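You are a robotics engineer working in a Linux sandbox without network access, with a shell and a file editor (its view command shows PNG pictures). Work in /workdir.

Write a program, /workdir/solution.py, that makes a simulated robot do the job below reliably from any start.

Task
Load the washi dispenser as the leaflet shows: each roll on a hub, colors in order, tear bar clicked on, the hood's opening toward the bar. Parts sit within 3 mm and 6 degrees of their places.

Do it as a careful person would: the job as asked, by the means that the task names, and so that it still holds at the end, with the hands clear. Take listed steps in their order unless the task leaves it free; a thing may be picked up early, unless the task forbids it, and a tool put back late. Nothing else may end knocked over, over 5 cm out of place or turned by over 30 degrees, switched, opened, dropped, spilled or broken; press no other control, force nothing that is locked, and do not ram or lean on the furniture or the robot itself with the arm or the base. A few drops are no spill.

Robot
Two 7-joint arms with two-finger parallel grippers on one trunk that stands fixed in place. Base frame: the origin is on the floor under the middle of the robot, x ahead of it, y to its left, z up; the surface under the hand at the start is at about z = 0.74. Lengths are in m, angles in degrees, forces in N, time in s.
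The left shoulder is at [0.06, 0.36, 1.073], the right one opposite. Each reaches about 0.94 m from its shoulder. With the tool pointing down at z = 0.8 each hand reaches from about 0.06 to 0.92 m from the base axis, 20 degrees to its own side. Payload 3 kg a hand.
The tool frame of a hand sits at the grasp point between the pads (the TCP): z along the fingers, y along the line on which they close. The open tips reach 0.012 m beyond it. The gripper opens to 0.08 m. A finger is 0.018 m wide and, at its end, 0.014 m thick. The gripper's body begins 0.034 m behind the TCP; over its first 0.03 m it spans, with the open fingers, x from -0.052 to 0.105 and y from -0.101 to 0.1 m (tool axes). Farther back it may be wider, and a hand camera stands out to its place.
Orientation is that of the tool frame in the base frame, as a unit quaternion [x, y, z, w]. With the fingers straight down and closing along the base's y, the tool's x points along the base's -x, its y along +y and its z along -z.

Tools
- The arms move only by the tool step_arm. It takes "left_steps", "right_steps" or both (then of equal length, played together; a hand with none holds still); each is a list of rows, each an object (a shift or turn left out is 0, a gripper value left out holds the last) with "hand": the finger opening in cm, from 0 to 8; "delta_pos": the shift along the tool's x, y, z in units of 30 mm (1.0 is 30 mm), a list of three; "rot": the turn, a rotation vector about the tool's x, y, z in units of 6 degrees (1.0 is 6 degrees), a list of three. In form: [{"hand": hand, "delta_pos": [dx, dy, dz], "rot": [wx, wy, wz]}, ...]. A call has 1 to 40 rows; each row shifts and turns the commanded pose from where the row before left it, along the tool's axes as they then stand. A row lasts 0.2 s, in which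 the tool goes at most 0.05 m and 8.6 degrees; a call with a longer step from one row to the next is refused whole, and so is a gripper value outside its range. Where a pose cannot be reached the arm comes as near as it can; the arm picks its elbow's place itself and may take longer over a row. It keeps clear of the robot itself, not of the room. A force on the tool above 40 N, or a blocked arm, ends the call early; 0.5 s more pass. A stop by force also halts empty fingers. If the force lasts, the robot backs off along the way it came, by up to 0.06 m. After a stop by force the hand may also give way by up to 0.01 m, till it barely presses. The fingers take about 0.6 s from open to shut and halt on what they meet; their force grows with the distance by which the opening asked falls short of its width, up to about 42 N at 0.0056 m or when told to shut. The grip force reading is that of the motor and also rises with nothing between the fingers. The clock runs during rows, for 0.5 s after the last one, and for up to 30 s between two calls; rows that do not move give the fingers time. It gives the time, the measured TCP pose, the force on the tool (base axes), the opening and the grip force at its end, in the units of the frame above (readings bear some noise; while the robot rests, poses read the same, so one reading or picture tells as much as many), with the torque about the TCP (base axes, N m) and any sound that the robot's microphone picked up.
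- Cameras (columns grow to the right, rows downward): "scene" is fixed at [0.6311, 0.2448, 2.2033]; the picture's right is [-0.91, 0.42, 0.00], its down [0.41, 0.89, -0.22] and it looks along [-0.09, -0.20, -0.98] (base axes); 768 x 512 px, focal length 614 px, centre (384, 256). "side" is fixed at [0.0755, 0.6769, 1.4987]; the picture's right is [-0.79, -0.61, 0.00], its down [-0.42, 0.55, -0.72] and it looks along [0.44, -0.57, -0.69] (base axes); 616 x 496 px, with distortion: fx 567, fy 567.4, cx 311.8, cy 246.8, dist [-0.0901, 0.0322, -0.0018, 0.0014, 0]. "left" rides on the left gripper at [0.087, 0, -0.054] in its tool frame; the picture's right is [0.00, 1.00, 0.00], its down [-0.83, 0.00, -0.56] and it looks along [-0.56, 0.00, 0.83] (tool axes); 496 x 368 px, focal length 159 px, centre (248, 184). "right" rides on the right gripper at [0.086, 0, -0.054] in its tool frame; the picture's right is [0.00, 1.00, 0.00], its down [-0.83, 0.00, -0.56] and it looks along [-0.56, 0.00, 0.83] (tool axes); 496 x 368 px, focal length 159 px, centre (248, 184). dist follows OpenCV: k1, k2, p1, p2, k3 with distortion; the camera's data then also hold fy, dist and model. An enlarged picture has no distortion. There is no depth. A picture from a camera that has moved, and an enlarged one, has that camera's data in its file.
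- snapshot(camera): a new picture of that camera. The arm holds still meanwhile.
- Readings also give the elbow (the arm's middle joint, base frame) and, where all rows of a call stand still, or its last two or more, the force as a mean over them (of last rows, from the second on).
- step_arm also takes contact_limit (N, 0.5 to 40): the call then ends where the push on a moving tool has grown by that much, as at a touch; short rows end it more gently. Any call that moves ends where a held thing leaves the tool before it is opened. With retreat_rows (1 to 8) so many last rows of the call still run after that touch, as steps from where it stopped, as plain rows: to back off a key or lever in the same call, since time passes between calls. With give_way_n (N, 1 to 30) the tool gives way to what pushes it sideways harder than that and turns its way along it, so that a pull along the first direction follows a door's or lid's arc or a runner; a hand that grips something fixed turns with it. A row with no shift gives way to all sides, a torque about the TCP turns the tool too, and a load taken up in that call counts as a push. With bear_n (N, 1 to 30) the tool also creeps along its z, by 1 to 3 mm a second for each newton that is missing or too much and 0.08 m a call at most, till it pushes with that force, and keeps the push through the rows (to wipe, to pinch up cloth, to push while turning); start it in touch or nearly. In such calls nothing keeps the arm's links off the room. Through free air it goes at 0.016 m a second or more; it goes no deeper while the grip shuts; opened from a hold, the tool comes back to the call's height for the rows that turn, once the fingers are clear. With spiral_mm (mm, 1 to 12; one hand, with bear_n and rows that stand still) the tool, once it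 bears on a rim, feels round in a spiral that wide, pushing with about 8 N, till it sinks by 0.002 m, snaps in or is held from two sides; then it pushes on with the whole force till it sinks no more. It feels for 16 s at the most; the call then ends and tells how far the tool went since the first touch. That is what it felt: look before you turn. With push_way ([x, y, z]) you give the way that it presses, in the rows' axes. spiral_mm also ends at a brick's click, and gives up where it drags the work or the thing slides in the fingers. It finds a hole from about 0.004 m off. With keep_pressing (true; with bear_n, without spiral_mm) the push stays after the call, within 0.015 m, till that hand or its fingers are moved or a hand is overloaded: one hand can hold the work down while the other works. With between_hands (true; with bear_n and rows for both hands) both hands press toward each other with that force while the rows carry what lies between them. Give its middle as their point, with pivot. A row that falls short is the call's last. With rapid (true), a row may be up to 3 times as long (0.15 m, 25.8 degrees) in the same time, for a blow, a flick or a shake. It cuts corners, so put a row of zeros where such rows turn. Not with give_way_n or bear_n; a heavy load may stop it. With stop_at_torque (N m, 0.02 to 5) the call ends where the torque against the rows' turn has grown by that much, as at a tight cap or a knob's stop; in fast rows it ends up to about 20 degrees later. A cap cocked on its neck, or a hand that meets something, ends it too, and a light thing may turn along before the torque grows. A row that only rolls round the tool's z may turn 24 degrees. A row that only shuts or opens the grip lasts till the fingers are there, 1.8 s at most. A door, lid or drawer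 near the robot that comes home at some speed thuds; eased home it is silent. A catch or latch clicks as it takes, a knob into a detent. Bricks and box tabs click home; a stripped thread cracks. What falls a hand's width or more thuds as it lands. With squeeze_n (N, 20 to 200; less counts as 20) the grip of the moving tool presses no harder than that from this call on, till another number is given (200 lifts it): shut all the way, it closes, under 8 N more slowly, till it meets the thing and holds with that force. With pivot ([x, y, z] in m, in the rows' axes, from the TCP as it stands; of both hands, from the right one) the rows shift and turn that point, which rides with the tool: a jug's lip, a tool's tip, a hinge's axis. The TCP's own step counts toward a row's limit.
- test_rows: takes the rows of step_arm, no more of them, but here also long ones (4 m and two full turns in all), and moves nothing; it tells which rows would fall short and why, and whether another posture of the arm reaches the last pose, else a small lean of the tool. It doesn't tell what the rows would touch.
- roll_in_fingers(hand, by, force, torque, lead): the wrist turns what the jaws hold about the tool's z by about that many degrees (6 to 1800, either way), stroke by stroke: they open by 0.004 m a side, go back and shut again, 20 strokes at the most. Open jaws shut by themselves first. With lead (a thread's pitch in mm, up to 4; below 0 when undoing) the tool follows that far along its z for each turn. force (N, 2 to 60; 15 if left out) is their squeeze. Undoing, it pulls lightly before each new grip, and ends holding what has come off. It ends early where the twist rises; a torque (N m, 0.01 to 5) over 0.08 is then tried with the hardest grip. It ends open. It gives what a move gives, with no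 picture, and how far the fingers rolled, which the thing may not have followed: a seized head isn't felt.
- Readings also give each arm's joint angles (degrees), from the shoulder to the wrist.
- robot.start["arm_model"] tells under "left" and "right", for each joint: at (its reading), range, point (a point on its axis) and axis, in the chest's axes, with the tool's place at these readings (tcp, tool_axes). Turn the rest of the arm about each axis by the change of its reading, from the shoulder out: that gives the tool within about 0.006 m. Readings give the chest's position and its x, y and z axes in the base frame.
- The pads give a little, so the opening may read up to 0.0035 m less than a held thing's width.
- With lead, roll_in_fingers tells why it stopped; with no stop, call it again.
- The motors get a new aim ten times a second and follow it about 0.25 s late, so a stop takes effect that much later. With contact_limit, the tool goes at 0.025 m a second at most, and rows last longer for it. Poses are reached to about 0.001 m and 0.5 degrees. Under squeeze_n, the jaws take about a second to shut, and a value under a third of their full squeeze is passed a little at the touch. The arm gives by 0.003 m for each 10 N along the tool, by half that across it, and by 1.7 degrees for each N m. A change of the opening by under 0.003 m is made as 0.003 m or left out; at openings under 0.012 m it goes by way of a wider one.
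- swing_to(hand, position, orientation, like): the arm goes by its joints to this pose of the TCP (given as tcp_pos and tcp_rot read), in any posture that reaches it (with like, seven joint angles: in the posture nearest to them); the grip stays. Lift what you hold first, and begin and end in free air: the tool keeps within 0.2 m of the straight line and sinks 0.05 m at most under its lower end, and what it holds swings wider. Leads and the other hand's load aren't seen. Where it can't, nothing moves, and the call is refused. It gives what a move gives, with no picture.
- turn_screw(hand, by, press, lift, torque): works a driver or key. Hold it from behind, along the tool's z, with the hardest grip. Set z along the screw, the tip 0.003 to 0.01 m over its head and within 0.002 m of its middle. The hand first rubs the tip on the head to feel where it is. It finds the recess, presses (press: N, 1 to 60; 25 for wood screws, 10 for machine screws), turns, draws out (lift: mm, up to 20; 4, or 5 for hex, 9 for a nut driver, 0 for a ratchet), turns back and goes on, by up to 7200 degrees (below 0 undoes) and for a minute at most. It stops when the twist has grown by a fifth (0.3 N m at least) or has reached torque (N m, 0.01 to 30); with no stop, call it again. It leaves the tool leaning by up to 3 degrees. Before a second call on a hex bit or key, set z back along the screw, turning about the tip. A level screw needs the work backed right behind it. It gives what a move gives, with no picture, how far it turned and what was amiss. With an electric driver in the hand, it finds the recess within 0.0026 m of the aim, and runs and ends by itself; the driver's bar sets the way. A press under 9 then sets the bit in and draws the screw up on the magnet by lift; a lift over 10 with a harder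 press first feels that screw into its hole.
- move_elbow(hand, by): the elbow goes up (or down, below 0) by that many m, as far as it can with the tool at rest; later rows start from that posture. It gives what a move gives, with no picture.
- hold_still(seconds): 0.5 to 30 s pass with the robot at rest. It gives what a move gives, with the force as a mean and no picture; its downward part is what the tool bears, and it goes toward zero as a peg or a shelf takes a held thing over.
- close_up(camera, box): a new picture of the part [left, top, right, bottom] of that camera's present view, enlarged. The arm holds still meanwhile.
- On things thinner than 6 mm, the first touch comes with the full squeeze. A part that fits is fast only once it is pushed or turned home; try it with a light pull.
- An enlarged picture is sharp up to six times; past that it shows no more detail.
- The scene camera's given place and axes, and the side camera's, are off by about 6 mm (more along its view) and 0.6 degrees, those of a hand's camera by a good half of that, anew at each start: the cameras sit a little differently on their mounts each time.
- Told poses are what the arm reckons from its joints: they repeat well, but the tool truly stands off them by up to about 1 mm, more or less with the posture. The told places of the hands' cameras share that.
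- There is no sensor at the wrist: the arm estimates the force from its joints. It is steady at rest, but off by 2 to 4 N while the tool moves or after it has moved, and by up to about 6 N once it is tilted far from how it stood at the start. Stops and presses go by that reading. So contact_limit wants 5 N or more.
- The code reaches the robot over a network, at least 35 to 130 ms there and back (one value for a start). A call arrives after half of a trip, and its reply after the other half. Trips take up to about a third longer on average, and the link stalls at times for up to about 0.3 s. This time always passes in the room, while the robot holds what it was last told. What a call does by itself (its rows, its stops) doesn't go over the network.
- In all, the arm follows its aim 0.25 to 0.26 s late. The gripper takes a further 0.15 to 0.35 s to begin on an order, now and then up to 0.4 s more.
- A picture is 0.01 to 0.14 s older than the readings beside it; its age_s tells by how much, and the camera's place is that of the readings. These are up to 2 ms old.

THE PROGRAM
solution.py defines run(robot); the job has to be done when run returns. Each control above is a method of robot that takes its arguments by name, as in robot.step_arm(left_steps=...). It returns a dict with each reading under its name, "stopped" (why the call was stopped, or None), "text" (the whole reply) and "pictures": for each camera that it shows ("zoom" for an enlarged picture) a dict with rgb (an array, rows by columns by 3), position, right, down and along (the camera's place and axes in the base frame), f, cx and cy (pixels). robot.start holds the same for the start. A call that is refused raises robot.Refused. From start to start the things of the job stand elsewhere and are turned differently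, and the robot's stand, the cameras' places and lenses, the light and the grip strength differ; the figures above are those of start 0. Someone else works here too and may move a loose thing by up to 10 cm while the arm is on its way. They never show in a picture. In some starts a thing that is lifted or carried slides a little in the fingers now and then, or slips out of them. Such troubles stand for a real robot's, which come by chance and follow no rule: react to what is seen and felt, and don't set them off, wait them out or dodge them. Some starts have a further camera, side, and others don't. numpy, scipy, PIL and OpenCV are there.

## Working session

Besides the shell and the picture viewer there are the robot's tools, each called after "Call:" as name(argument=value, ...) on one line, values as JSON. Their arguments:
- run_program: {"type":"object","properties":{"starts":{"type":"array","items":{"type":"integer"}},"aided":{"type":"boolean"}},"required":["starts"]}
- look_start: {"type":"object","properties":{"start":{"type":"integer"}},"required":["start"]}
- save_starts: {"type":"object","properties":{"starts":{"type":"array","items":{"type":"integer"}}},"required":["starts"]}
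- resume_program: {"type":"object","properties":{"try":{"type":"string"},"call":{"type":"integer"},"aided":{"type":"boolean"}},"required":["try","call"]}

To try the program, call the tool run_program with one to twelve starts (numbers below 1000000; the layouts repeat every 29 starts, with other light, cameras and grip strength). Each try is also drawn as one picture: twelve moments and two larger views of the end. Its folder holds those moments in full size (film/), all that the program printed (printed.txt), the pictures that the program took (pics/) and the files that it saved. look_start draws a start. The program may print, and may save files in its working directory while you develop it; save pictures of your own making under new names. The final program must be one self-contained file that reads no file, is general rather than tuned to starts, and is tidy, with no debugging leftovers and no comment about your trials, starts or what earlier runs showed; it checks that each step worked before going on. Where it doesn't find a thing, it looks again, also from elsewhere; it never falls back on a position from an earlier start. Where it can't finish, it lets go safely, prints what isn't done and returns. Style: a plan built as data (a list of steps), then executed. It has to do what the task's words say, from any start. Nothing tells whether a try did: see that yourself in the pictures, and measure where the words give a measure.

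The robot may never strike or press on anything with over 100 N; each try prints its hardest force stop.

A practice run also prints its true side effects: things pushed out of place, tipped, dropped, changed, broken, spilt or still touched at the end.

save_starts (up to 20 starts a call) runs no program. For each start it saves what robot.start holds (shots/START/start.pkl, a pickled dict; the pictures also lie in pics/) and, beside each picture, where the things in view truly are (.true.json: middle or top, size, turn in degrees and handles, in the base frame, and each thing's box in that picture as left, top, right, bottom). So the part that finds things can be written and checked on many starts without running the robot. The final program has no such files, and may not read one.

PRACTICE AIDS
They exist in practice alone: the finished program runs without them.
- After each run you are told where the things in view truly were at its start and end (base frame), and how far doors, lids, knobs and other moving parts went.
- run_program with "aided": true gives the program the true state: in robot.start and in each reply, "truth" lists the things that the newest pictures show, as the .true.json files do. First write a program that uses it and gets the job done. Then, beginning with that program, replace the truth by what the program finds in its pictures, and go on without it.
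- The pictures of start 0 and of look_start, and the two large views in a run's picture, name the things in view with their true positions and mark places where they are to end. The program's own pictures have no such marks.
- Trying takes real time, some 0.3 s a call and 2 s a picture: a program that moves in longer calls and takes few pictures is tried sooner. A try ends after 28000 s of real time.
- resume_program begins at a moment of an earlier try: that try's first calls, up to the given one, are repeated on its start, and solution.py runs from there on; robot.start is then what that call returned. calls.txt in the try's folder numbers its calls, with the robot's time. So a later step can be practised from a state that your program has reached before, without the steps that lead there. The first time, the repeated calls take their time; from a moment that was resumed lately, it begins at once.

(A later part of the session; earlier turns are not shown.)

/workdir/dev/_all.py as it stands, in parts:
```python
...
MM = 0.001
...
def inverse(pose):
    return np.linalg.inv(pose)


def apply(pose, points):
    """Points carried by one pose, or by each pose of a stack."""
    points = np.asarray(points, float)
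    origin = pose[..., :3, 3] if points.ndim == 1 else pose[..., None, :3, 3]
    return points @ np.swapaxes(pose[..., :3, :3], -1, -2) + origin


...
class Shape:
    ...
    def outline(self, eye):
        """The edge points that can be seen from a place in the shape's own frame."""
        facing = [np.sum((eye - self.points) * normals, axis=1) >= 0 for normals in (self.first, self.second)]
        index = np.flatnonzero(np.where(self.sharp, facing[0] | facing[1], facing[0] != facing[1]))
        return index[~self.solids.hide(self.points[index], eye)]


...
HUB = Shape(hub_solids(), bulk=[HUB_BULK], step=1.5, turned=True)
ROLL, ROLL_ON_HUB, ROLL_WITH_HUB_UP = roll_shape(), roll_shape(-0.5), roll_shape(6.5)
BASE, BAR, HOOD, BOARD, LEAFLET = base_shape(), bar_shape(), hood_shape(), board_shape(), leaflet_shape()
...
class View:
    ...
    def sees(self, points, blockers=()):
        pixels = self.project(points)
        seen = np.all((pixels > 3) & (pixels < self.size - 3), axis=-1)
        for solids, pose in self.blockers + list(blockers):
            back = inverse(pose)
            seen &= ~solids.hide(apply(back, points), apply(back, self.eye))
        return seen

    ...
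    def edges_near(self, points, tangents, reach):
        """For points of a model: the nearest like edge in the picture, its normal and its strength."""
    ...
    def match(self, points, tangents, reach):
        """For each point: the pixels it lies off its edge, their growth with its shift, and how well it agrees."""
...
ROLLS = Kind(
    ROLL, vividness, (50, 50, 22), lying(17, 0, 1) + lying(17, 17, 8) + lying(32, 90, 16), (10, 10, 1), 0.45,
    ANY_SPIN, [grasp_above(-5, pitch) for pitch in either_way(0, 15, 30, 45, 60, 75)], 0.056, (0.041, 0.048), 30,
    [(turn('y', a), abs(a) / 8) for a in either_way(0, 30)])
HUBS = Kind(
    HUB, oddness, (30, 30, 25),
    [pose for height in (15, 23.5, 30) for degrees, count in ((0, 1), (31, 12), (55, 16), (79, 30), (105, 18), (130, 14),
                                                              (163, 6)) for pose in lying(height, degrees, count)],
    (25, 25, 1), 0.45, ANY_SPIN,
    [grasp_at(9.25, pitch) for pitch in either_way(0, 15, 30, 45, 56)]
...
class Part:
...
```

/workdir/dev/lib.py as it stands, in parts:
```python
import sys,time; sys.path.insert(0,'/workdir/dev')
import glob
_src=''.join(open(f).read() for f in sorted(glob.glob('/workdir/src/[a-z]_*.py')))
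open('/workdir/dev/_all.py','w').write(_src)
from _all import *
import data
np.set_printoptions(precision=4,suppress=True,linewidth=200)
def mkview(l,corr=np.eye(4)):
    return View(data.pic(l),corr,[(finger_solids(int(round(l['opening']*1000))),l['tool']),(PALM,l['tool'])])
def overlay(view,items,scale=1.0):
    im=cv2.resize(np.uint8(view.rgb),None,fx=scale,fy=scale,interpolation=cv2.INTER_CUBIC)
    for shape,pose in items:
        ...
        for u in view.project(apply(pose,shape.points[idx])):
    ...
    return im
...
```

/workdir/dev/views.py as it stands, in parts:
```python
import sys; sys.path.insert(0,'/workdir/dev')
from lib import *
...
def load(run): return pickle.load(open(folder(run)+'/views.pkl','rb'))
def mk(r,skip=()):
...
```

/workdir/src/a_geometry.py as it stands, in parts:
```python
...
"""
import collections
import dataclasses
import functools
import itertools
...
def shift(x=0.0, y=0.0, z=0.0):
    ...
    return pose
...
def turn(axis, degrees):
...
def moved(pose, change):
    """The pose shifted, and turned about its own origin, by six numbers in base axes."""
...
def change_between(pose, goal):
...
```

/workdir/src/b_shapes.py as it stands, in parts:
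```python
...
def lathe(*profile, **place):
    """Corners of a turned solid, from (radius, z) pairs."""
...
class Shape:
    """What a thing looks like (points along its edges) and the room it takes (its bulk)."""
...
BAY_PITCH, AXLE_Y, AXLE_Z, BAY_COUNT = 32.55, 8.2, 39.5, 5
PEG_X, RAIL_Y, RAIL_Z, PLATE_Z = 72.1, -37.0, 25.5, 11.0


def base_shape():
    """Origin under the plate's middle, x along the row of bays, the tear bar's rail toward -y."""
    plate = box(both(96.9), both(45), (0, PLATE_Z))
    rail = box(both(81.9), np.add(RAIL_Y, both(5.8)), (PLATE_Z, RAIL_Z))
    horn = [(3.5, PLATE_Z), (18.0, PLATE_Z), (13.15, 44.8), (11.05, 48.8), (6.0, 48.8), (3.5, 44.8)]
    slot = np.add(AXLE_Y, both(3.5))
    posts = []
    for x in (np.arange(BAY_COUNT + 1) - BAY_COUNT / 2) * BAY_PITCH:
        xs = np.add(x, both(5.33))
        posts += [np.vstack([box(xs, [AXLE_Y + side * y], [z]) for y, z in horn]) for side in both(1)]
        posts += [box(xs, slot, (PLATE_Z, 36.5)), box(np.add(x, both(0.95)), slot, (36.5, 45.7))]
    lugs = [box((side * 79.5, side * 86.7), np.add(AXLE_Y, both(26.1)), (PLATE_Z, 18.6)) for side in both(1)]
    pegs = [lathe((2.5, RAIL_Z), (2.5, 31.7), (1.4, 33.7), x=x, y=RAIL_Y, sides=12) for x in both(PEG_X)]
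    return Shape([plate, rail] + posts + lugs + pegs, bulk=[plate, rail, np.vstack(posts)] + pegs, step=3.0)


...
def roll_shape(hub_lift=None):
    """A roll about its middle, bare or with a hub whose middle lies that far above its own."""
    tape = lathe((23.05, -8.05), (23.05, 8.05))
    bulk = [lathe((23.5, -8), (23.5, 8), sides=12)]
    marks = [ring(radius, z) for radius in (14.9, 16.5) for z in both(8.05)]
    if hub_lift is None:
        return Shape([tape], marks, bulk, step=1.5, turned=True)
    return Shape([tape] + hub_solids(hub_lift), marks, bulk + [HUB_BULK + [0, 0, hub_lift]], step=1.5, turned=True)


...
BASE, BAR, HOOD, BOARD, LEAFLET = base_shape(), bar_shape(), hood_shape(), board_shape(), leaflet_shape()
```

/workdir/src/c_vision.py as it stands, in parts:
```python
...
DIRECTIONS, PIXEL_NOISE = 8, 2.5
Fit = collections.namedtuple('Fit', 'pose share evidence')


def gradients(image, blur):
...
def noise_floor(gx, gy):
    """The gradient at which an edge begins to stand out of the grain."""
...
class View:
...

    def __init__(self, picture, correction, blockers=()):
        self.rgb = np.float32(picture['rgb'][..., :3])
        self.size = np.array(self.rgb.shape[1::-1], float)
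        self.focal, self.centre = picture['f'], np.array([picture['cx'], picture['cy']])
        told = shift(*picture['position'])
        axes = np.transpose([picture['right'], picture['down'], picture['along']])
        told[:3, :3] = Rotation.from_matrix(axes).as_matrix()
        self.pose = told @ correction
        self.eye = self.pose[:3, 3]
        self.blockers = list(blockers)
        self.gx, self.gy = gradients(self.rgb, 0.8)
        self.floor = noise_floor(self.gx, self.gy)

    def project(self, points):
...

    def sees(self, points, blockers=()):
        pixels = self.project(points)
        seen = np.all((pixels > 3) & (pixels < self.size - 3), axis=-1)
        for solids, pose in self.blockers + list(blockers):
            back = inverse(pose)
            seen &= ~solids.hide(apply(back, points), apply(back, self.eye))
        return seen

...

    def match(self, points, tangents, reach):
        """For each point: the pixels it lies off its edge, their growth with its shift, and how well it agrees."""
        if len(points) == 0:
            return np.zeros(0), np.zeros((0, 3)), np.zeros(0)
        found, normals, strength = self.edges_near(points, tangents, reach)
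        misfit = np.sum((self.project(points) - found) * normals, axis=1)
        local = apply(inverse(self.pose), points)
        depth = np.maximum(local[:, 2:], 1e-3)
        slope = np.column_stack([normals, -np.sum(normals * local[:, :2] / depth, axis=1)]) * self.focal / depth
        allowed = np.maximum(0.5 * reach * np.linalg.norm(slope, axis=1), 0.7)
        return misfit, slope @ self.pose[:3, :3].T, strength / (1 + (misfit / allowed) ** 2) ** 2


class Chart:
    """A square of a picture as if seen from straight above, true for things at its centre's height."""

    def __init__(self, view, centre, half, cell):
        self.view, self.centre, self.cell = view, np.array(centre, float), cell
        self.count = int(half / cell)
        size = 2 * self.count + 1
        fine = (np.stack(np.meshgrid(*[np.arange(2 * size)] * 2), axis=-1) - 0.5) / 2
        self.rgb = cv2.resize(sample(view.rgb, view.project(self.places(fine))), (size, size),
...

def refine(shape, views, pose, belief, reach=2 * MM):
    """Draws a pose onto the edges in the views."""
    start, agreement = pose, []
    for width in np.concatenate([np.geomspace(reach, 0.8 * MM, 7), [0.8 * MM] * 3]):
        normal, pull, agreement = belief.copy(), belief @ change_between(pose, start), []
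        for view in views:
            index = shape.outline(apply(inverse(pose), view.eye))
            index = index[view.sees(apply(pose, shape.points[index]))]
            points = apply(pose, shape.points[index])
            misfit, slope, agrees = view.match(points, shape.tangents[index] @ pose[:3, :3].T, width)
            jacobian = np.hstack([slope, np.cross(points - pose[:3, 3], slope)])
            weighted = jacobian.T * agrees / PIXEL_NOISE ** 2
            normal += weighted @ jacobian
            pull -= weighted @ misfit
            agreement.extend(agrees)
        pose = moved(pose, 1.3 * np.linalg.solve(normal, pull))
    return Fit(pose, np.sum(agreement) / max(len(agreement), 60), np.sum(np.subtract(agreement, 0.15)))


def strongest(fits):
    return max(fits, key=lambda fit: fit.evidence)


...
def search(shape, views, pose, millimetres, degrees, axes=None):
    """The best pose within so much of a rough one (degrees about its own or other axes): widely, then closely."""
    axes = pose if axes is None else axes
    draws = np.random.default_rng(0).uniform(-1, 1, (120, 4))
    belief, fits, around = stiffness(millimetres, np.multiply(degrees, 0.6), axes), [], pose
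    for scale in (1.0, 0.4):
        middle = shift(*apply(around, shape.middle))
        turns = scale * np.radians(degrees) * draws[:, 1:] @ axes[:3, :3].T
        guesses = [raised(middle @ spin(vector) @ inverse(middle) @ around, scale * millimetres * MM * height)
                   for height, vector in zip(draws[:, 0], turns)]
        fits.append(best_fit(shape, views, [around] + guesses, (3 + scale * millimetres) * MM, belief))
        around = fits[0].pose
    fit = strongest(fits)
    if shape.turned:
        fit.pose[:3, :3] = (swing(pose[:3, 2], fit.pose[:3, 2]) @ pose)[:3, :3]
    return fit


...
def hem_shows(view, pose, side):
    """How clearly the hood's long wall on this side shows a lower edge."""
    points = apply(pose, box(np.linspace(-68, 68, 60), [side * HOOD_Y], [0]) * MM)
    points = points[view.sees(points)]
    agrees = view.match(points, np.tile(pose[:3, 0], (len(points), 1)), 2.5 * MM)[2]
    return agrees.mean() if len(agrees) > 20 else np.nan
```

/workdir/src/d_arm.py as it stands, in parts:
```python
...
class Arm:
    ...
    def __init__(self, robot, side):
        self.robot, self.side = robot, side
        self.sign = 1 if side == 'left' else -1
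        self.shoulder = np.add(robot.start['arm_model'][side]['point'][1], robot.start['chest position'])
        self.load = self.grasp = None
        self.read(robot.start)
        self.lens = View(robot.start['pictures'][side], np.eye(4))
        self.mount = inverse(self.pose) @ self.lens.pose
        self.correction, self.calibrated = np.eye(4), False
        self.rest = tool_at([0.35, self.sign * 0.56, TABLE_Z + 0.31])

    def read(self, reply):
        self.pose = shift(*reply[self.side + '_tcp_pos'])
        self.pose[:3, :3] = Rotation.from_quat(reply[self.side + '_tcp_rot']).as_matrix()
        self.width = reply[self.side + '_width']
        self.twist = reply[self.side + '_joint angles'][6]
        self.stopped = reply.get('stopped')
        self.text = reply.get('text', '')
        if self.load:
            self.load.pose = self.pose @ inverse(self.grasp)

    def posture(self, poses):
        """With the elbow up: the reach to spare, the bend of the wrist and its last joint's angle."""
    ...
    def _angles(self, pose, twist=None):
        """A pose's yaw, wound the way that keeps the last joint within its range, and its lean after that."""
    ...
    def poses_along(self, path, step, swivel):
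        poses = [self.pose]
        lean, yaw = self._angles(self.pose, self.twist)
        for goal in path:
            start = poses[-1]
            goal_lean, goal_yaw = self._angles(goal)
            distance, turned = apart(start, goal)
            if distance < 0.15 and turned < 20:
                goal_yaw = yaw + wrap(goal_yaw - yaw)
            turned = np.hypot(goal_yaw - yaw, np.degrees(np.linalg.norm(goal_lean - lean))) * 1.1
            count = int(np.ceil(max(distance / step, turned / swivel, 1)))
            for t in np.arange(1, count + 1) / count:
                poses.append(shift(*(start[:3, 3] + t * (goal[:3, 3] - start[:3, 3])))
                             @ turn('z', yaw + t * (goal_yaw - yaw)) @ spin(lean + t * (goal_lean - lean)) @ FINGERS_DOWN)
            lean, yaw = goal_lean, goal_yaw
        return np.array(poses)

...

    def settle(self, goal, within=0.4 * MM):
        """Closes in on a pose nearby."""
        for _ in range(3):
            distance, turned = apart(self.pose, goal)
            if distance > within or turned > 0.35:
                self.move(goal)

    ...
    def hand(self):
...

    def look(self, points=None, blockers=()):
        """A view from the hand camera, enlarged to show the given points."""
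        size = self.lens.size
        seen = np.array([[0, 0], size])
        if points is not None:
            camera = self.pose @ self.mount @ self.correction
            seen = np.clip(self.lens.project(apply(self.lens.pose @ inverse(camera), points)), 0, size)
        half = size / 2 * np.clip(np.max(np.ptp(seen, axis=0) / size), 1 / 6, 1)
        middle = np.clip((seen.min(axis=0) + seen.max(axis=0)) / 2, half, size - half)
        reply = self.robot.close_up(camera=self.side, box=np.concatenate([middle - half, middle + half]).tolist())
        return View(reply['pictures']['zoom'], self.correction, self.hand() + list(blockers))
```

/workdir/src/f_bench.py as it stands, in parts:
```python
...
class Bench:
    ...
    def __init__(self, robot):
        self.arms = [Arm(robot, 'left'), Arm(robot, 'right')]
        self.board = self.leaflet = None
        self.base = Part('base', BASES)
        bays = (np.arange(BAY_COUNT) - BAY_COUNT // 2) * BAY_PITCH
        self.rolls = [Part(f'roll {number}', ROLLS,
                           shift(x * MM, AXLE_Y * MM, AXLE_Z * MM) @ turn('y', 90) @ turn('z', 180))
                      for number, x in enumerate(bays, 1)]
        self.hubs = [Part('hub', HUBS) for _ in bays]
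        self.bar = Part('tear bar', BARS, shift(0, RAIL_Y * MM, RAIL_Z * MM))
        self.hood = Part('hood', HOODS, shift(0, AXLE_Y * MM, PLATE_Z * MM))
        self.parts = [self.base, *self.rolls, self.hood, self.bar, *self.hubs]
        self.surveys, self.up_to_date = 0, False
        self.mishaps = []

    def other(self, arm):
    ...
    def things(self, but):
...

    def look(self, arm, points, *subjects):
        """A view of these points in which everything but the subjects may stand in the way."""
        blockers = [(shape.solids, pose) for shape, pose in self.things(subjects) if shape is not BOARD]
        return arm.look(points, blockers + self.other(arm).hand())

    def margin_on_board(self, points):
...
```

View /tmp/s.png

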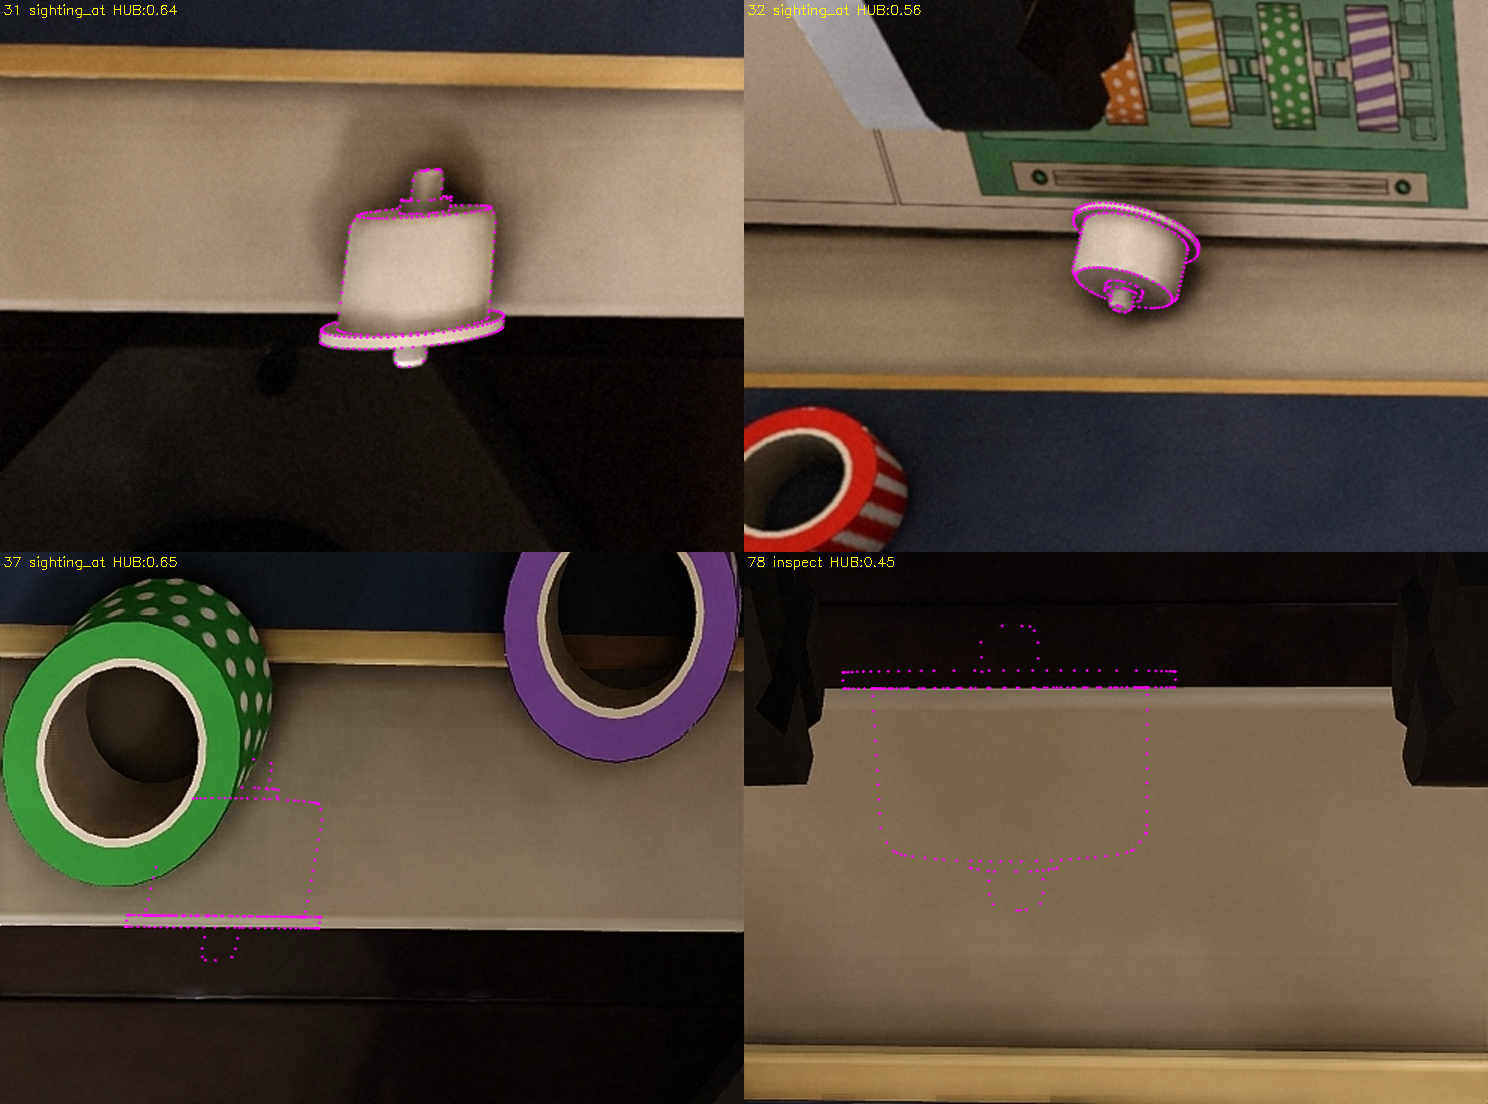

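```bash
cd /workdir; cat > /tmp/t.py <<'E'
import sys; sys.path.insert(0,'/workdir/dev')
from views import *
import scipy.linalg, multiprocessing as mp, collections
KEY={'HUB':'hub','ROLL':'roll','ROLL_ON_HUB':'roll','ROLL_WITH_HUB_UP':'roll','BAR':'bar','HOOD':'hood','BASE':'base'}
def score(shape,view,pose):
    idx=shape.outline(apply(inverse(pose),view.eye)); idx=idx[view.sees(apply(pose,shape.points[idx]))]
    if len(idx)<5: return 0,0,0
    pts=apply(pose,shape.points[idx]); t=shape.tangents[idx]@pose[:3,:3].T
    _,_,a=view.match(pts,t,0.8*MM); n=view.edges_near(pts,t,0.8*MM)[1]
    A=(n.T*a)@n; B=n.T@n+3*np.eye(2)
    return a.sum()/max(len(a),60), scipy.linalg.eigh(A,B)[0][0], len(a)
def job(run):
    out=[]
    for i,r in enumerate(load(run)[:200],1):
        v=None
        for k,f in r['fits'].items():
            if k not in KEY: continue
            sh=getattr(lib,k); m=apply(f[0],sh.middle)
            T=[t for t in r['truth'] if KEY[k] in t['name']]
            e=min([np.linalg.norm(t['centre']-m) for t in T],default=1)*1000
            v=v or mk(r)
            out.append((run,i,k,r['who'][-1],e,*score(sh,v,f[0])))
    return out
runs=['015_start4']+[f'017_start{s}' for s in (0,3,9,12,17,19)]
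with mp.Pool(7) as p: R=sum(p.map(job,runs),[])
pickle.dump(R,open('/tmp/R.pkl','wb'))
G=collections.defaultdict(list)
for r in R: G[(r[2],r[3],'ok' if r[4]<5 else 'BAD')].append(r[5:])
for k in sorted(G):
    a=np.array(G[k]); print(k,len(a),'old',np.percentile(a[:,0],[0,10,50,100]).round(2),'new',np.percentile(a[:,1],[0,10,50,90,100]).round(2))
E
nproc; time python /tmp/t.py
```

```text
2
('BAR', 'confirm_mounted', 'ok') 2 old [0.55 0.55 0.56 0.57] new [0.51 0.51 0.52 0.52 0.52]
('BAR', 'examine', 'ok') 4 old [0.53 0.54 0.58 0.62] new [0.36 0.39 0.51 0.56 0.57]
('BAR', 'inspect', 'ok') 2 old [0.35 0.37 0.48 0.6 ] new [0.3  0.32 0.41 0.49 0.51]
('BAR', 'line_up', 'ok') 4 old [0.52 0.53 0.57 0.58] new [0.49 0.5  0.52 0.53 0.53]
('BAR', 'scan', 'ok') 26 old [0.4  0.43 0.48 0.56] new [0.04 0.05 0.22 0.43 0.45]
('BAR', 'sighting_at', 'BAD') 52 old [0.   0.12 0.29 0.66] new [0.   0.   0.2  0.56 0.61]
('BAR', 'sighting_at', 'ok') 32 old [0.   0.17 0.5  0.66] new [0.   0.03 0.35 0.49 0.57]
('BASE', 'calibrate_camera', 'BAD') 24 old [0.39 0.44 0.51 0.6 ] new [0.36 0.4  0.48 0.53 0.56]
('BASE', 'calibrate_camera', 'ok') 32 old [0.4  0.43 0.49 0.55] new [0.38 0.41 0.47 0.51 0.53]
('BASE', 'confirm_mounted', 'BAD') 1 old [0.23 0.23 0.23 0.23] new [0.21 0.21 0.21 0.21 0.21]
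('BASE', 'confirm_mounted', 'ok') 30 old [0.21 0.35 0.45 0.52] new [0.18 0.29 0.43 0.48 0.51]
('BASE', 'line_up', 'BAD') 2 old [0.19 0.2  0.25 0.31] new [0.13 0.14 0.2  0.26 0.28]
('BASE', 'line_up', 'ok') 62 old [0.14 0.16 0.22 0.52] new [0.1  0.12 0.18 0.29 0.5 ]
('BASE', 'scan', 'BAD') 1 old [0.48 0.48 0.48 0.48] new [0.46 0.46 0.46 0.46 0.46]
('BASE', 'scan', 'ok') 10 old [0.4  0.43 0.43 0.49] new [0.35 0.37 0.37 0.4  0.46]
('BASE', 'sighting_at', 'BAD') 86 old [0.04 0.09 0.19 0.5 ] new [0.03 0.04 0.13 0.23 0.47]
('BASE', 'sighting_at', 'ok') 65 old [0.3  0.43 0.45 0.56] new [0.3  0.36 0.42 0.48 0.54]
('HOOD', 'confirm_mounted', 'ok') 2 old [0.28 0.29 0.35 0.42] new [0.25 0.26 0.3  0.34 0.35]
('HOOD', 'examine', 'ok') 4 old [0.24 0.24 0.25 0.44] new [0.18 0.19 0.21 0.35 0.41]
('HOOD', 'inspect', 'ok') 2 old [0.35 0.35 0.36 0.37] new [0.26 0.27 0.3  0.33 0.33]
('HOOD', 'line_up', 'ok') 6 old [0.25 0.26 0.29 0.4 ] new [0.22 0.22 0.24 0.35 0.36]
('HOOD', 'scan', 'ok') 20 old [0.11 0.12 0.24 0.36] new [0.09 0.1  0.21 0.32 0.33]
('HOOD', 'sighting_at', 'BAD') 114 old [0.02 0.06 0.13 0.43] new [0.01 0.03 0.07 0.13 0.28]
('HOOD', 'sighting_at', 'ok') 58 old [0.16 0.2  0.26 0.39] new [0.08 0.15 0.21 0.26 0.36]
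('HUB', 'inspect', 'BAD') 12 old [0.17 0.38 0.47 0.64] new [0.04 0.04 0.06 0.09 0.1 ]
('HUB', 'inspect', 'ok') 32 old [0.71 0.72 0.78 0.91] new [0.64 0.65 0.73 0.81 0.85]
('HUB', 'line_up', 'ok') 62 old [0.54 0.63 0.69 0.84] new [0.43 0.54 0.59 0.69 0.74]
('HUB', 'scan', 'BAD') 18 old [0.19 0.23 0.42 0.61] new [0.04 0.07 0.1  0.23 0.39]
('HUB', 'scan', 'ok') 5 old [0.69 0.7  0.72 0.85] new [0.64 0.64 0.68 0.77 0.79]
('HUB', 'sighting_at', 'BAD') 55 old [0.17 0.26 0.41 0.67] new [0.02 0.03 0.11 0.24 0.38]
('HUB', 'sighting_at', 'ok') 69 old [0.24 0.56 0.72 0.87] new [0.23 0.51 0.66 0.77 0.82]
('ROLL', 'inspect', 'ok') 68 old [0.39 0.43 0.78 0.9 ] new [0.34 0.39 0.74 0.81 0.86]
('ROLL', 'line_up', 'ok') 62 old [0.27 0.48 0.56 0.87] new [0.22 0.39 0.47 0.66 0.82]
('ROLL', 'measure_load', 'ok') 19 old [0.65 0.69 0.72 0.9 ] new [0.52 0.59 0.64 0.72 0.87]
('ROLL', 'scan', 'ok') 14 old [0.77 0.78 0.79 0.84] new [0.72 0.75 0.76 0.78 0.8 ]
('ROLL', 'sighting_at', 'ok') 58 old [0.66 0.69 0.81 0.91] new [0.58 0.62 0.77 0.81 0.88]
('ROLL_ON_HUB', 'confirm_mounted', 'ok') 27 old [0.35 0.4  0.51 0.63] new [0.33 0.35 0.46 0.53 0.6 ]
('ROLL_ON_HUB', 'hand_over', 'ok') 39 old [0.49 0.52 0.59 0.66] new [0.46 0.48 0.56 0.61 0.62]
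('ROLL_ON_HUB', 'inspect', 'ok') 30 old [0.33 0.36 0.41 0.64] new [0.3  0.32 0.37 0.47 0.56]
('ROLL_ON_HUB', 'line_up', 'ok') 54 old [0.44 0.52 0.57 0.67] new [0.4  0.48 0.55 0.61 0.63]
('ROLL_ON_HUB', 'measure_load', 'ok') 44 old [0.37 0.55 0.62 0.7 ] new [0.35 0.49 0.55 0.61 0.63]
('ROLL_ON_HUB', 'scan', 'ok') 14 old [0.41 0.42 0.43 0.48] new [0.36 0.38 0.39 0.41 0.41]
('ROLL_ON_HUB', 'sighting_at', 'ok') 58 old [0.35 0.38 0.43 0.5 ] new [0.27 0.3  0.4  0.43 0.46]
('ROLL_WITH_HUB_UP', 'inspect', 'BAD') 70 old [0.54 0.57 0.63 0.85] new [0.49 0.54 0.6  0.64 0.8 ]
('ROLL_WITH_HUB_UP', 'scan', 'BAD') 14 old [0.45 0.47 0.47 0.56] new [0.43 0.44 0.45 0.48 0.51]
('ROLL_WITH_HUB_UP', 'sighting_at', 'BAD') 58 old [0.4  0.41 0.53 0.57] new [0.36 0.39 0.48 0.51 0.54]
real	0m12.002s
user	0m22.937s
sys	0m0.768s
```

```bash
cd /workdir; grep -c "left the tool" runs/01[5-7]*/log.txt; grep -n -A12 "> put_hood_on" runs/017_start0/log.txt | head -24 | cut -c1-210; grep -A10 "> put_hood_on" runs/017_start19/log.txt | cut -c1-210; python dev/views.py 017_start0 102 103 104 >/dev/null
```

```text
runs/015_start4/log.txt:2
runs/017_start0/log.txt:0
runs/017_start12/log.txt:0
runs/017_start17/log.txt:4
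runs/017_start19/log.txt:0
runs/017_start3/log.txt:0
runs/017_start9/log.txt:0
193:  706 c503 v98   > put_hood_on hood
194-  723 c511 v100   examine HOOD:0.36 hood HOOD (0.704,0.358,0.783) t5 y16.1 err(-0.5,0.3,0.2) T5 Y16.0 (0.13,0.11,0.80,0.29)
195-  723 c511 v100   choose hood left cost 0.2 (0.706,0.356,0.818) yaw16 lean5
196-  728 c514 v101   inspect HOOD:0.37 hood HOOD (0.704,0.358,0.783) t5 y16.2 err(-0.4,0.4,0.1) T5 Y16.0
197-  728 c514 v101   choose hood left cost 0.2 (0.706,0.356,0.818) yaw16 lean5
198-  734 c518 v101   feel short 0.8
199-  747 c526 v102    measure_load HOOD:0.40 w11.6 held(-0.1,-0.0,72.1) ax(-0,-0,-57) hood HOOD (0.506,0.009,0.875) t0 y153.6 err(-0.0,-0.3,-0.1) T0 Y154.0
200-  751 c530 v103    measure_load HOOD:0.40 w11.6 held(0.0,-0.0,72.4) ax(-0,-0,-57) hood HOOD (0.505,0.008,0.856) t0 y153.0 err(0.4,-0.2,-1.0) T1 Y153.0
201-  755 c533 v103   line_up HOOD:0.40 BASE:0.28 (0.5056,0.0081,0.7601) base BASE (0.509,0.015,0.773) t0 y152.9 err(0.3,0.4,0.4) T0 Y153.0
202-  757 c534 v103   feel short 1.5
203-  759 c535 v103    STOP stopped in row 3 (left hand): the force on the tool changed by as much as was asked; the commanded pose now lies on the row's line, as far along as th
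204-  759 c535 v103   feel short 0.9
205-  761 c538 v104    ! confirm_mounted the hood does not sit in its place BASE:0.29 HOOD:0.42
  687 c527 v108  > put_hood_on hood
  704 c535 v110   examine HOOD:0.27 hood HOOD (0.845,0.208,0.783) t5 y-20.3 err(-0.1,0.1,-0.1) T5 Y-21.0 (0.04,0.27,0.15,0.79)
  704 c535 v110   choose hood left cost 1.0 (0.844,0.205,0.820) yaw-21 lean13
  710 c538 v111   inspect HOOD:0.29 hood HOOD (0.845,0.208,0.783) t5 y-20.2 err(-0.1,0.0,-0.1) T5 Y-21.0
  710 c538 v111   choose hood left cost 1.0 (0.844,0.205,0.820) yaw-21 lean13
  716 c542 v111   feel short 0.8
  724 c550 v112    measure_load HOOD:0.29 w11.6 held(15.7,-0.1,71.3) ax(-14,-0,-56) hood HOOD (0.666,-0.151,0.877) t1 y19.6 err(1.0,0.5,0.2) T1 Y20.0
  727 c554 v113    measure_load HOOD:0.24 w11.6 held(15.2,0.0,71.9) ax(-15,-0,-55) hood HOOD (0.668,-0.152,0.856) t1 y22.3 err(1.7,0.8,-0.6) T2 Y22.0
  729 c555 v113   line_up HOOD:0.24 BASE:0.29 (0.6667,-0.1524,0.7601) base BASE (0.670,-0.160,0.773) t0 y21.4 err(-0.3,-1.0,0.4) T0 Y21.0
  732 c556 v113   feel short 0.4
  733 c557 v113   feel short 3.3
```

View /tmp/s.png

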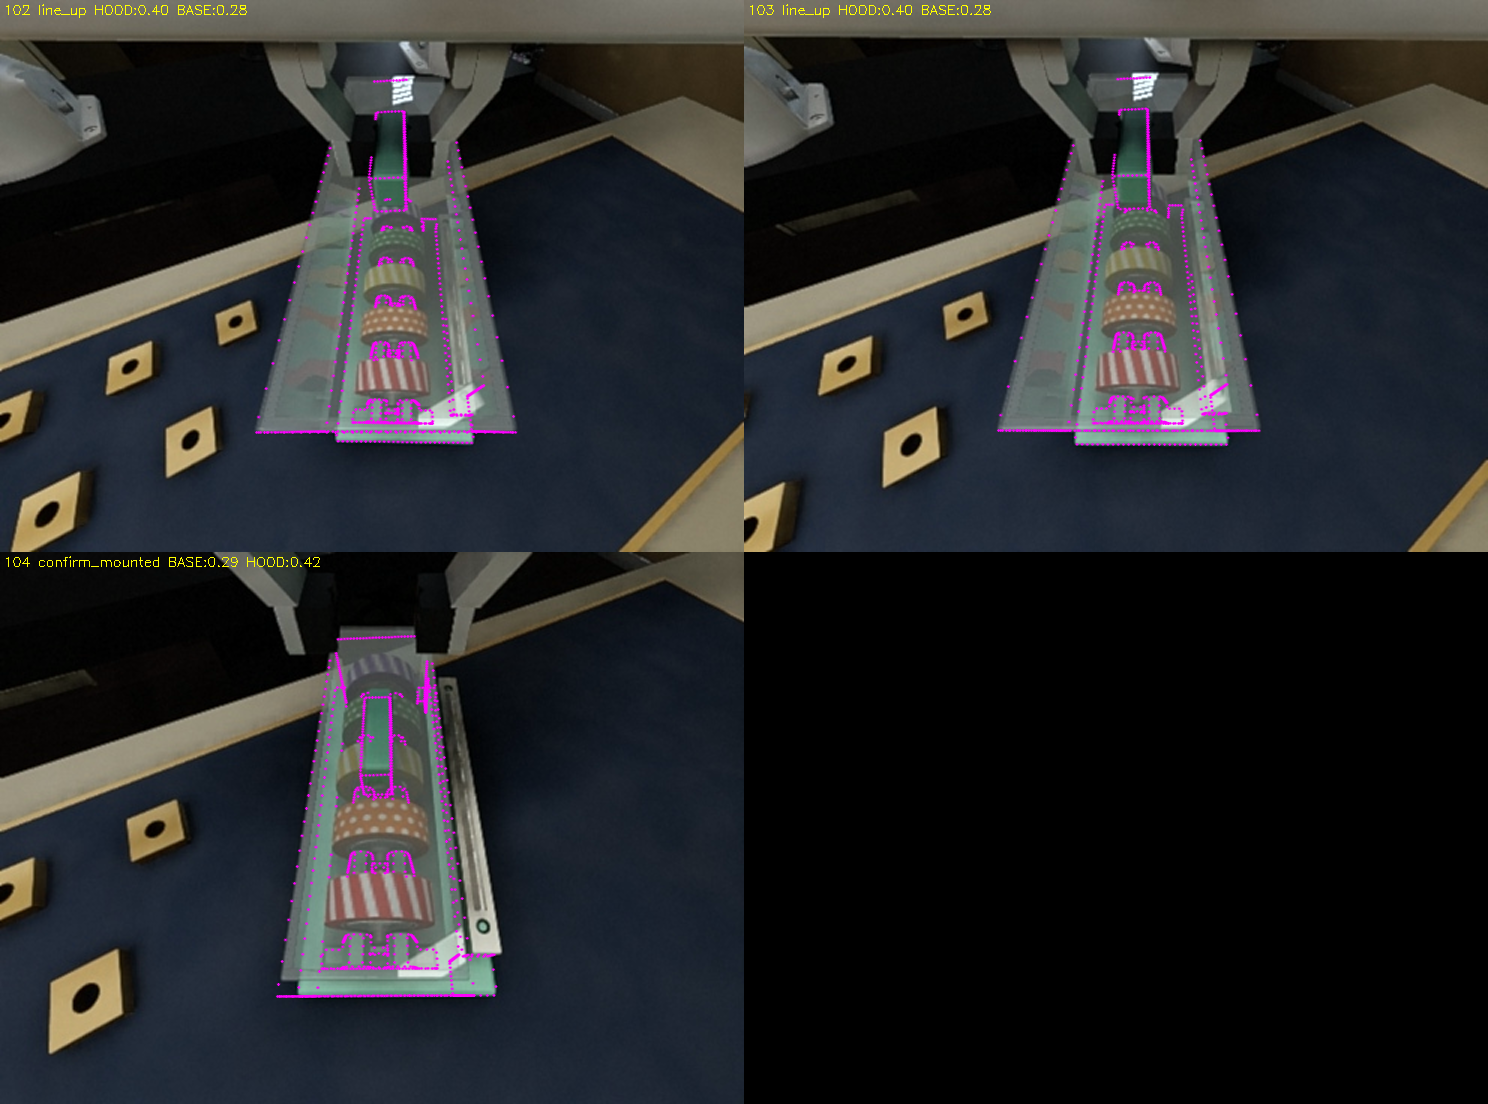

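```bash
cd /workdir; for s in 0 9 19; do grep -A22 "> click_bar" runs/017_start$s/log.txt | grep -E "SOUND|feel|STOP|line_up|confirm" | cut -c1-150; grep -A14 PRESS runs/017_start$s/printed.txt | grep -E "heard|force:|tcp_pos" | cut -c1-200; echo; done; grep -B4 -A3 "left the tool" runs/017_start17/log.txt | cut -c1-220 | head -40
```

```text
  683 c484 v95    feel short 0.7
  698 c497 v97    line_up BAR:0.59 BASE:0.42 (0.5255,0.0486,0.7749) base BASE (0.509,0.015,0.773) t0 y153.4 err(-0.1,0.5,0.4) T0 Y153.0
  699 c498 v97     STOP stopped in row 3 (right hand): the force on the tool changed by as much as was asked; the commanded pose now lies on the row's
  699 c498 v97    feel short 2.0
  703 c499 v97     SOUND heard: snap
  703 c499 v97    feel short 12.7
  706 c503 v98    confirm_mounted BASE:0.44 BAR:0.57 tear bar BAR (0.526,0.049,0.781) t0 y153.3 err(-0.3,0.7,-0.4) T0 Y153.0
  734 c518 v101   feel short 0.8
  755 c533 v103   line_up HOOD:0.40 BASE:0.28 (0.5056,0.0081,0.7601) base BASE (0.509,0.015,0.773) t0 y152.9 err(0.3,0.4,0.4) T0 Y153.0
left_tcp_pos: [0.3492, 0.559, 1.0523]
left_ft_force: [-0.4, 0.3, -0.5]
left_grasp_force: 0.1
right_tcp_pos: [0.5254, 0.049, 0.7902]
right_ft_force: [-4.6, -10.1, 28.9]
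right_grasp_force: 41.9

 2279 c1998 v1071   feel short 0.6
 2288 c2007 v1073   line_up BAR:0.53 BASE:0.55 (0.3617,0.0123,0.7745) base BASE (0.399,0.012,0.773) t0 y-90.1 err(0.7,-0.9,0.4) T0 Y-90.0
 2290 c2008 v1073    STOP stopped in row 3 (right hand): the force on the tool changed by as much as was asked; the commanded pose now lies on the row
 2290 c2008 v1073   feel short 1.8
 2293 c2009 v1073    STOP stopped in row 13 (right hand): the force on the tool changed by as much as was asked; the commanded pose now lies on the ro
 2293 c2009 v1073    SOUND heard: snap
 2293 c2009 v1073   feel short 12.5
 2296 c2013 v1074   confirm_mounted BASE:0.50 BAR:0.58 tear bar BAR (0.362,0.012,0.781) t0 y-90.1 err(0.8,-0.2,-0.4) T0 Y-90.0
 2327 c2030 v1077   feel short 0.4
left_tcp_pos: [0.3485, 0.5599, 1.0493]
left_ft_force: [-0.5, -0.9, 0.7]
left_grasp_force: 0.1
right_tcp_pos: [0.3616, 0.0113, 0.7904]
right_ft_force: [0.2, -0.2, 0.9]
right_grasp_force: 33.3

  664 c506 v105   feel short 0.6
  679 c521 v107   line_up BAR:0.56 BASE:0.53 (0.6823,-0.1938,0.7747) base BASE (0.669,-0.159,0.773) t0 y20.5 err(0.2,-0.1,0.4) T0 Y21.0
  680 c522 v107   feel short 1.6
  684 c523 v107    SOUND heard: snap
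  684 c523 v107   feel short 12.2
  687 c527 v108   confirm_mounted BASE:0.46 BAR:0.55 tear bar BAR (0.683,-0.194,0.781) t0 y20.8 err(-0.2,0.1,-0.4) T0 Y21.0
  716 c542 v111   feel short 0.8
  729 c555 v113   line_up HOOD:0.24 BASE:0.29 (0.6667,-0.1524,0.7601) base BASE (0.670,-0.160,0.773) t0 y21.4 err(-0.3,-1.0,0.4) T0 Y21.0
  732 c556 v113   feel short 0.4
left_tcp_pos: [0.3487, 0.5593, 1.0511]
left_ft_force: [2.7, -0.2, -0.9]
left_grasp_force: 0.0
right_tcp_pos: [0.682, -0.194, 0.7889]
right_ft_force: [-10.3, -0.8, 30.7]
right_grasp_force: 36.0

  308 c244 v69    choose hub left cost 1.0 (0.465,-0.139,0.777) yaw-17 lean1
  319 c249 v70    inspect HUB:0.90 hub HUB (0.471,-0.141,0.762) t30 err(-0.1,0.2,-0.6) T31
  319 c249 v70    choose hub left cost 1.0 (0.467,-0.139,0.777) yaw-17 lean1
  324 c253 v70    feel short 0.3
  329 c258 v70    STOP stopped in row 6 (left hand): the held thing left the tool; the commanded pose is now the measured one
  329 c258 v70    ! insert_hub the left arm did not get where it was sent (stopped in row 6 (left hand): the held thing left the tool; the commanded pose is now the measured one) HUB:0.90
  329 c258 v70   > withdraw
  338 c287 v93   survey 
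        base BASE (0.644,-0.018,0.773) t0 y77.1 err(-1.0,1.7,0.4) T0 Y77.0
--
 1755 c1593 v941   ! survey the base is not in sight BASE:0.15
 1755 c1593 v941  > withdraw
 1794 c1635 v971   ! survey the base is not in sight BASE:0.49
 1794 c1635 v971  > withdraw
 1803 c1637 v971   STOP stopped in row 8 (right hand): the held thing left the tool; the commanded pose is now the measured one
 1803 c1637 v971   SOUND heard: thud
 1803 c1637 v971   ! survey the right arm did not get where it was sent (stopped in row 8 (right hand): the held thing left the tool; the commanded pose is now the measured one) BASE:0.49
 1803 c1637 v971  > withdraw
 1844 c1684 v1006   ! survey the base is not in sight BASE:0.50
 1844 c1684 v1006  > withdraw
```

```bash
cd /workdir; cp -r src dev/src_017; python - <<'E'
import re
def sub(f,a,b,n=1):
    s=open('src/'+f).read()
    assert s.count(a)>=1,(f,a)
    assert n==0 or s.count(a)==n,(f,a,s.count(a))
    open('src/'+f,'w').write(s.replace(a,b))
sub('a_geometry.py','import collections\n','import collections\nimport copy\n')
# shapes
sub('b_shapes.py','''def base_shape():
    """Origin under the plate's middle, x along the row of bays, the tear bar's rail toward -y."""
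''','''BAYS = [shift((i - BAY_COUNT // 2) * BAY_PITCH * MM, AXLE_Y * MM, AXLE_Z * MM) @ turn('y', 90) @ turn('z', 180)
        for i in range(BAY_COUNT)]
TAPE = lathe((23.05, -8.05), (23.05, 8.05))


@functools.lru_cache(maxsize=None)
def base_shape(*filled_bays):
    """Origin under the plate's middle, x along the row of bays, the tear bar's rail toward -y."""
''')
sub('b_shapes.py','''PLATE_Z = 72.1, -37.0, 25.5, 11.0


BAYS''','''PLATE_Z = 72.1, -37.0, 25.5, 11.0
BAYS''')
sub('b_shapes.py','''    return Shape([plate, rail] + posts + lugs + pegs, bulk''','''    rolls = [apply(BAYS[i], TAPE * MM) / MM for i in filled_bays]
    return Shape([plate, rail] + posts + lugs + pegs + rolls, bulk''')
sub('b_shapes.py','''    tape = lathe((23.05, -8.05), (23.05, 8.05))
''','')
sub('b_shapes.py','Shape([tape]','Shape([TAPE]',2)
# vision
sub('c_vision.py','''        self.blockers = list(blockers)
        self.gx, self.gy = gradients(self.rgb, 0.8)
        self.floor = noise_floor(self.gx, self.gy)
''','''        self.hands = self.blockers = list(hands)
        self.gx, self.gy = gradients(self.rgb, 0.8)
        self.floor = noise_floor(self.gx, self.gy)

    def behind(self, blockers):
        """The same view with these things, besides the hands, standing in its way."""
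        view = copy.copy(self)
        view.blockers = self.hands + blockers
        return view
''')
sub('c_vision.py','def __init__(self, picture, correction, blockers=()):','def __init__(self, picture, correction, hands=()):')
sub('c_vision.py','''    def sees(self, points, blockers=()):''','''    def sees(self, points):''')
sub('c_vision.py','''in self.blockers + list(blockers):''','''in self.blockers:''')
s=open('src/c_vision.py').read()
a=s.index('    def match(self'); b=s.index('class Chart')
s=s[:a]+'''    def match(self, points, tangents, reach):
        """How the points of a model lie to the edges in the picture."""
        if len(points) == 0:
            return Match(np.zeros(0), np.zeros((0, 3)), np.zeros(0), 0.0)
        found, normals, strength = self.edges_near(points, tangents, reach)
        misfit = np.sum((self.project(points) - found) * normals, axis=1)
        local = apply(inverse(self.pose), points)
        depth = np.maximum(local[:, 2:], 1e-3)
        slope = np.column_stack([normals, -np.sum(normals * local[:, :2] / depth, axis=1)]) * self.focal / depth
        allowed = np.maximum(0.5 * reach * np.linalg.norm(slope, axis=1), 0.7)
        agrees = strength / (1 + (misfit / allowed) ** 2) ** 2
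        # Taken over both directions of the picture, so that a single straight edge counts for little.
        agreeing, possible = (normals.T * agrees) @ normals, normals.T @ normals + np.eye(2)
        share = np.sqrt(abs(np.linalg.det(agreeing)) / np.linalg.det(possible))
        return Match(misfit, slope @ self.pose[:3, :3].T, agrees, share)


'''+s[b:]
a=s.index('def refine('); b=s.index('def strongest')
s=s[:a]+'''def refine(shape, views, pose, belief, reach=2 * MM):
    """Draws a pose onto the edges in the views."""
    start = pose
    for width in np.concatenate([np.geomspace(reach, 0.8 * MM, 7), [0.8 * MM] * 3]):
        normal, pull, found, count = belief.copy(), belief @ change_between(pose, start), 0, 0
        for view in views:
            index = shape.outline(apply(inverse(pose), view.eye))
            index = index[view.sees(apply(pose, shape.points[index]))]
            points = apply(pose, shape.points[index])
            match = view.match(points, shape.tangents[index] @ pose[:3, :3].T, width)
            jacobian = np.hstack([match.slope, np.cross(points - pose[:3, 3], match.slope)])
            weighted = jacobian.T * match.agrees / PIXEL_NOISE ** 2
            normal += weighted @ jacobian
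            pull -= weighted @ match.misfit
            found, count = found + match.share * len(points), count + len(points)
        pose = moved(pose, 1.3 * np.linalg.solve(normal, pull))
    return Fit(pose, found / max(count, 60), found - 0.13 * count)


'''+s[b:]
s=s.replace('''Fit = collections.namedtuple('Fit', 'pose share evidence')
''','''# Per point: pixels off its edge, their growth with its shift, how well it agrees; then the share that agrees.
Match = collections.namedtuple('Match', 'misfit slope agrees share')
Fit = collections.namedtuple('Fit', 'pose share evidence')
''')
s=s.replace("2.5 * MM)[2]","2.5 * MM).agrees")
s=s.replace("        turns = scale * np.radians(degrees)","        vectors = scale * np.radians(degrees)").replace("zip(draws[:, 0], turns)","zip(draws[:, 0], vectors)")
open('src/c_vision.py','w').write(s)
# arm
sub('d_arm.py','''    def look(self, points=None, blockers=()):
        """A view from the hand camera, enlarged to show the given points."""''','''    def look(self, points, other):
        """A view from the hand camera, enlarged to show these points (if any); the other hand may be in it."""''')
sub('d_arm.py','self.hand() + list(blockers))','self.hand() + other.hand())')
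sub('d_arm.py','''        self.twist = reply[self.side + '_joint angles'][6]
''','''        self.joints = reply[self.side + '_joint angles']
''')
sub('d_arm.py','self._angles(self.pose, self.twist)','self._angles(self.pose, self.joints[6])')
sub('d_arm.py','''        self.text = reply.get('text', '')
''','''        self.sounds += [line for line in reply.get('text', '').splitlines() if line.startswith('heard')]
''')
sub('d_arm.py','''        self.load = self.grasp = None
''','''        self.load = self.grasp = None
        self.sounds = []
''')
sub('d_arm.py','''    def settle(self''','''    def unwind(self):
        """Swings back into the usual posture, with the elbow above the line from the shoulder to the hand."""
        line = self.pose[:3, 3] - self.shoulder
        usual = [-self.sign * np.degrees(np.arctan2(line[1], line[0])), -15, 0, 130, 0, 62, self.posture(self.pose)[2]]
        self.read(self.robot.swing_to(hand=self.side, position=self.pose[:3, 3].tolist(), like=np.array(usual).tolist(),
                                      orientation=Rotation.from_matrix(self.pose[:3, :3]).as_quat().tolist()))

    def settle(self''')
# bench
sub('f_bench.py','''        bays = (np.arange(BAY_COUNT) - BAY_COUNT // 2) * BAY_PITCH
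        self.rolls = [Part(f'roll {number}', ROLLS,
                           shift(x * MM, AXLE_Y * MM, AXLE_Z * MM) @ turn('y', 90) @ turn('z', 180))
                      for number, x in enumerate(bays, 1)]
        self.hubs = [Part('hub', HUBS) for _ in bays]
''','''        self.rolls = [Part(f'roll {number}', ROLLS, bay) for number, bay in enumerate(BAYS, 1)]
        self.hubs = [Part('hub', HUBS) for _ in BAYS]
''')
sub('f_bench.py','''    def look(self, arm, points, *subjects):
        """A view of these points in which everything but the subjects may stand in the way."""
        blockers = [(shape.solids, pose) for shape, pose in self.things(subjects) if shape is not BOARD]
        return arm.look(points, blockers + self.other(arm).hand())
''','''    def focus(self, view, *subjects):
        """The view with everything but the subjects standing in its way."""
        return view.behind([(shape.solids, pose) for shape, pose in self.things(subjects) if shape is not BOARD])

    def look(self, arm, points, *subjects):
        return self.focus(arm.look(points, self.other(arm)), *subjects)
''')
E
grep -n "heard" runs/017_start0/printed.txt | head -2; grep -n -i "snap" runs/017_start0/printed.txt | head; sed -n 1,12p runs/017_start0/printed.txt | cut -c1-200
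```

```text
21:heard: snap
21:heard: snap
PRESS time_s: 702.6
left_tcp_pos: [0.3492, 0.559, 1.0523]
left_tcp_rot: [-0.003, 1.0, 0.002, 0.0]
left_ft_force: [-0.4, 0.3, -0.5]
left_torque: [0.0, -0.11, -0.3]
left_width: 0.0607
left_grasp_force: 0.1
left_joint angles: [-150.9, 61.4, 125.6, 150.6, -46.5, 80.5, 5.5]
left_elbow: [-0.13, 0.5421, 1.266]
right_tcp_pos: [0.5254, 0.049, 0.7902]
right_tcp_rot: [0.972, -0.233, -0.002, -0.005]
right_ft_force: [-4.6, -10.1, 28.9]
```

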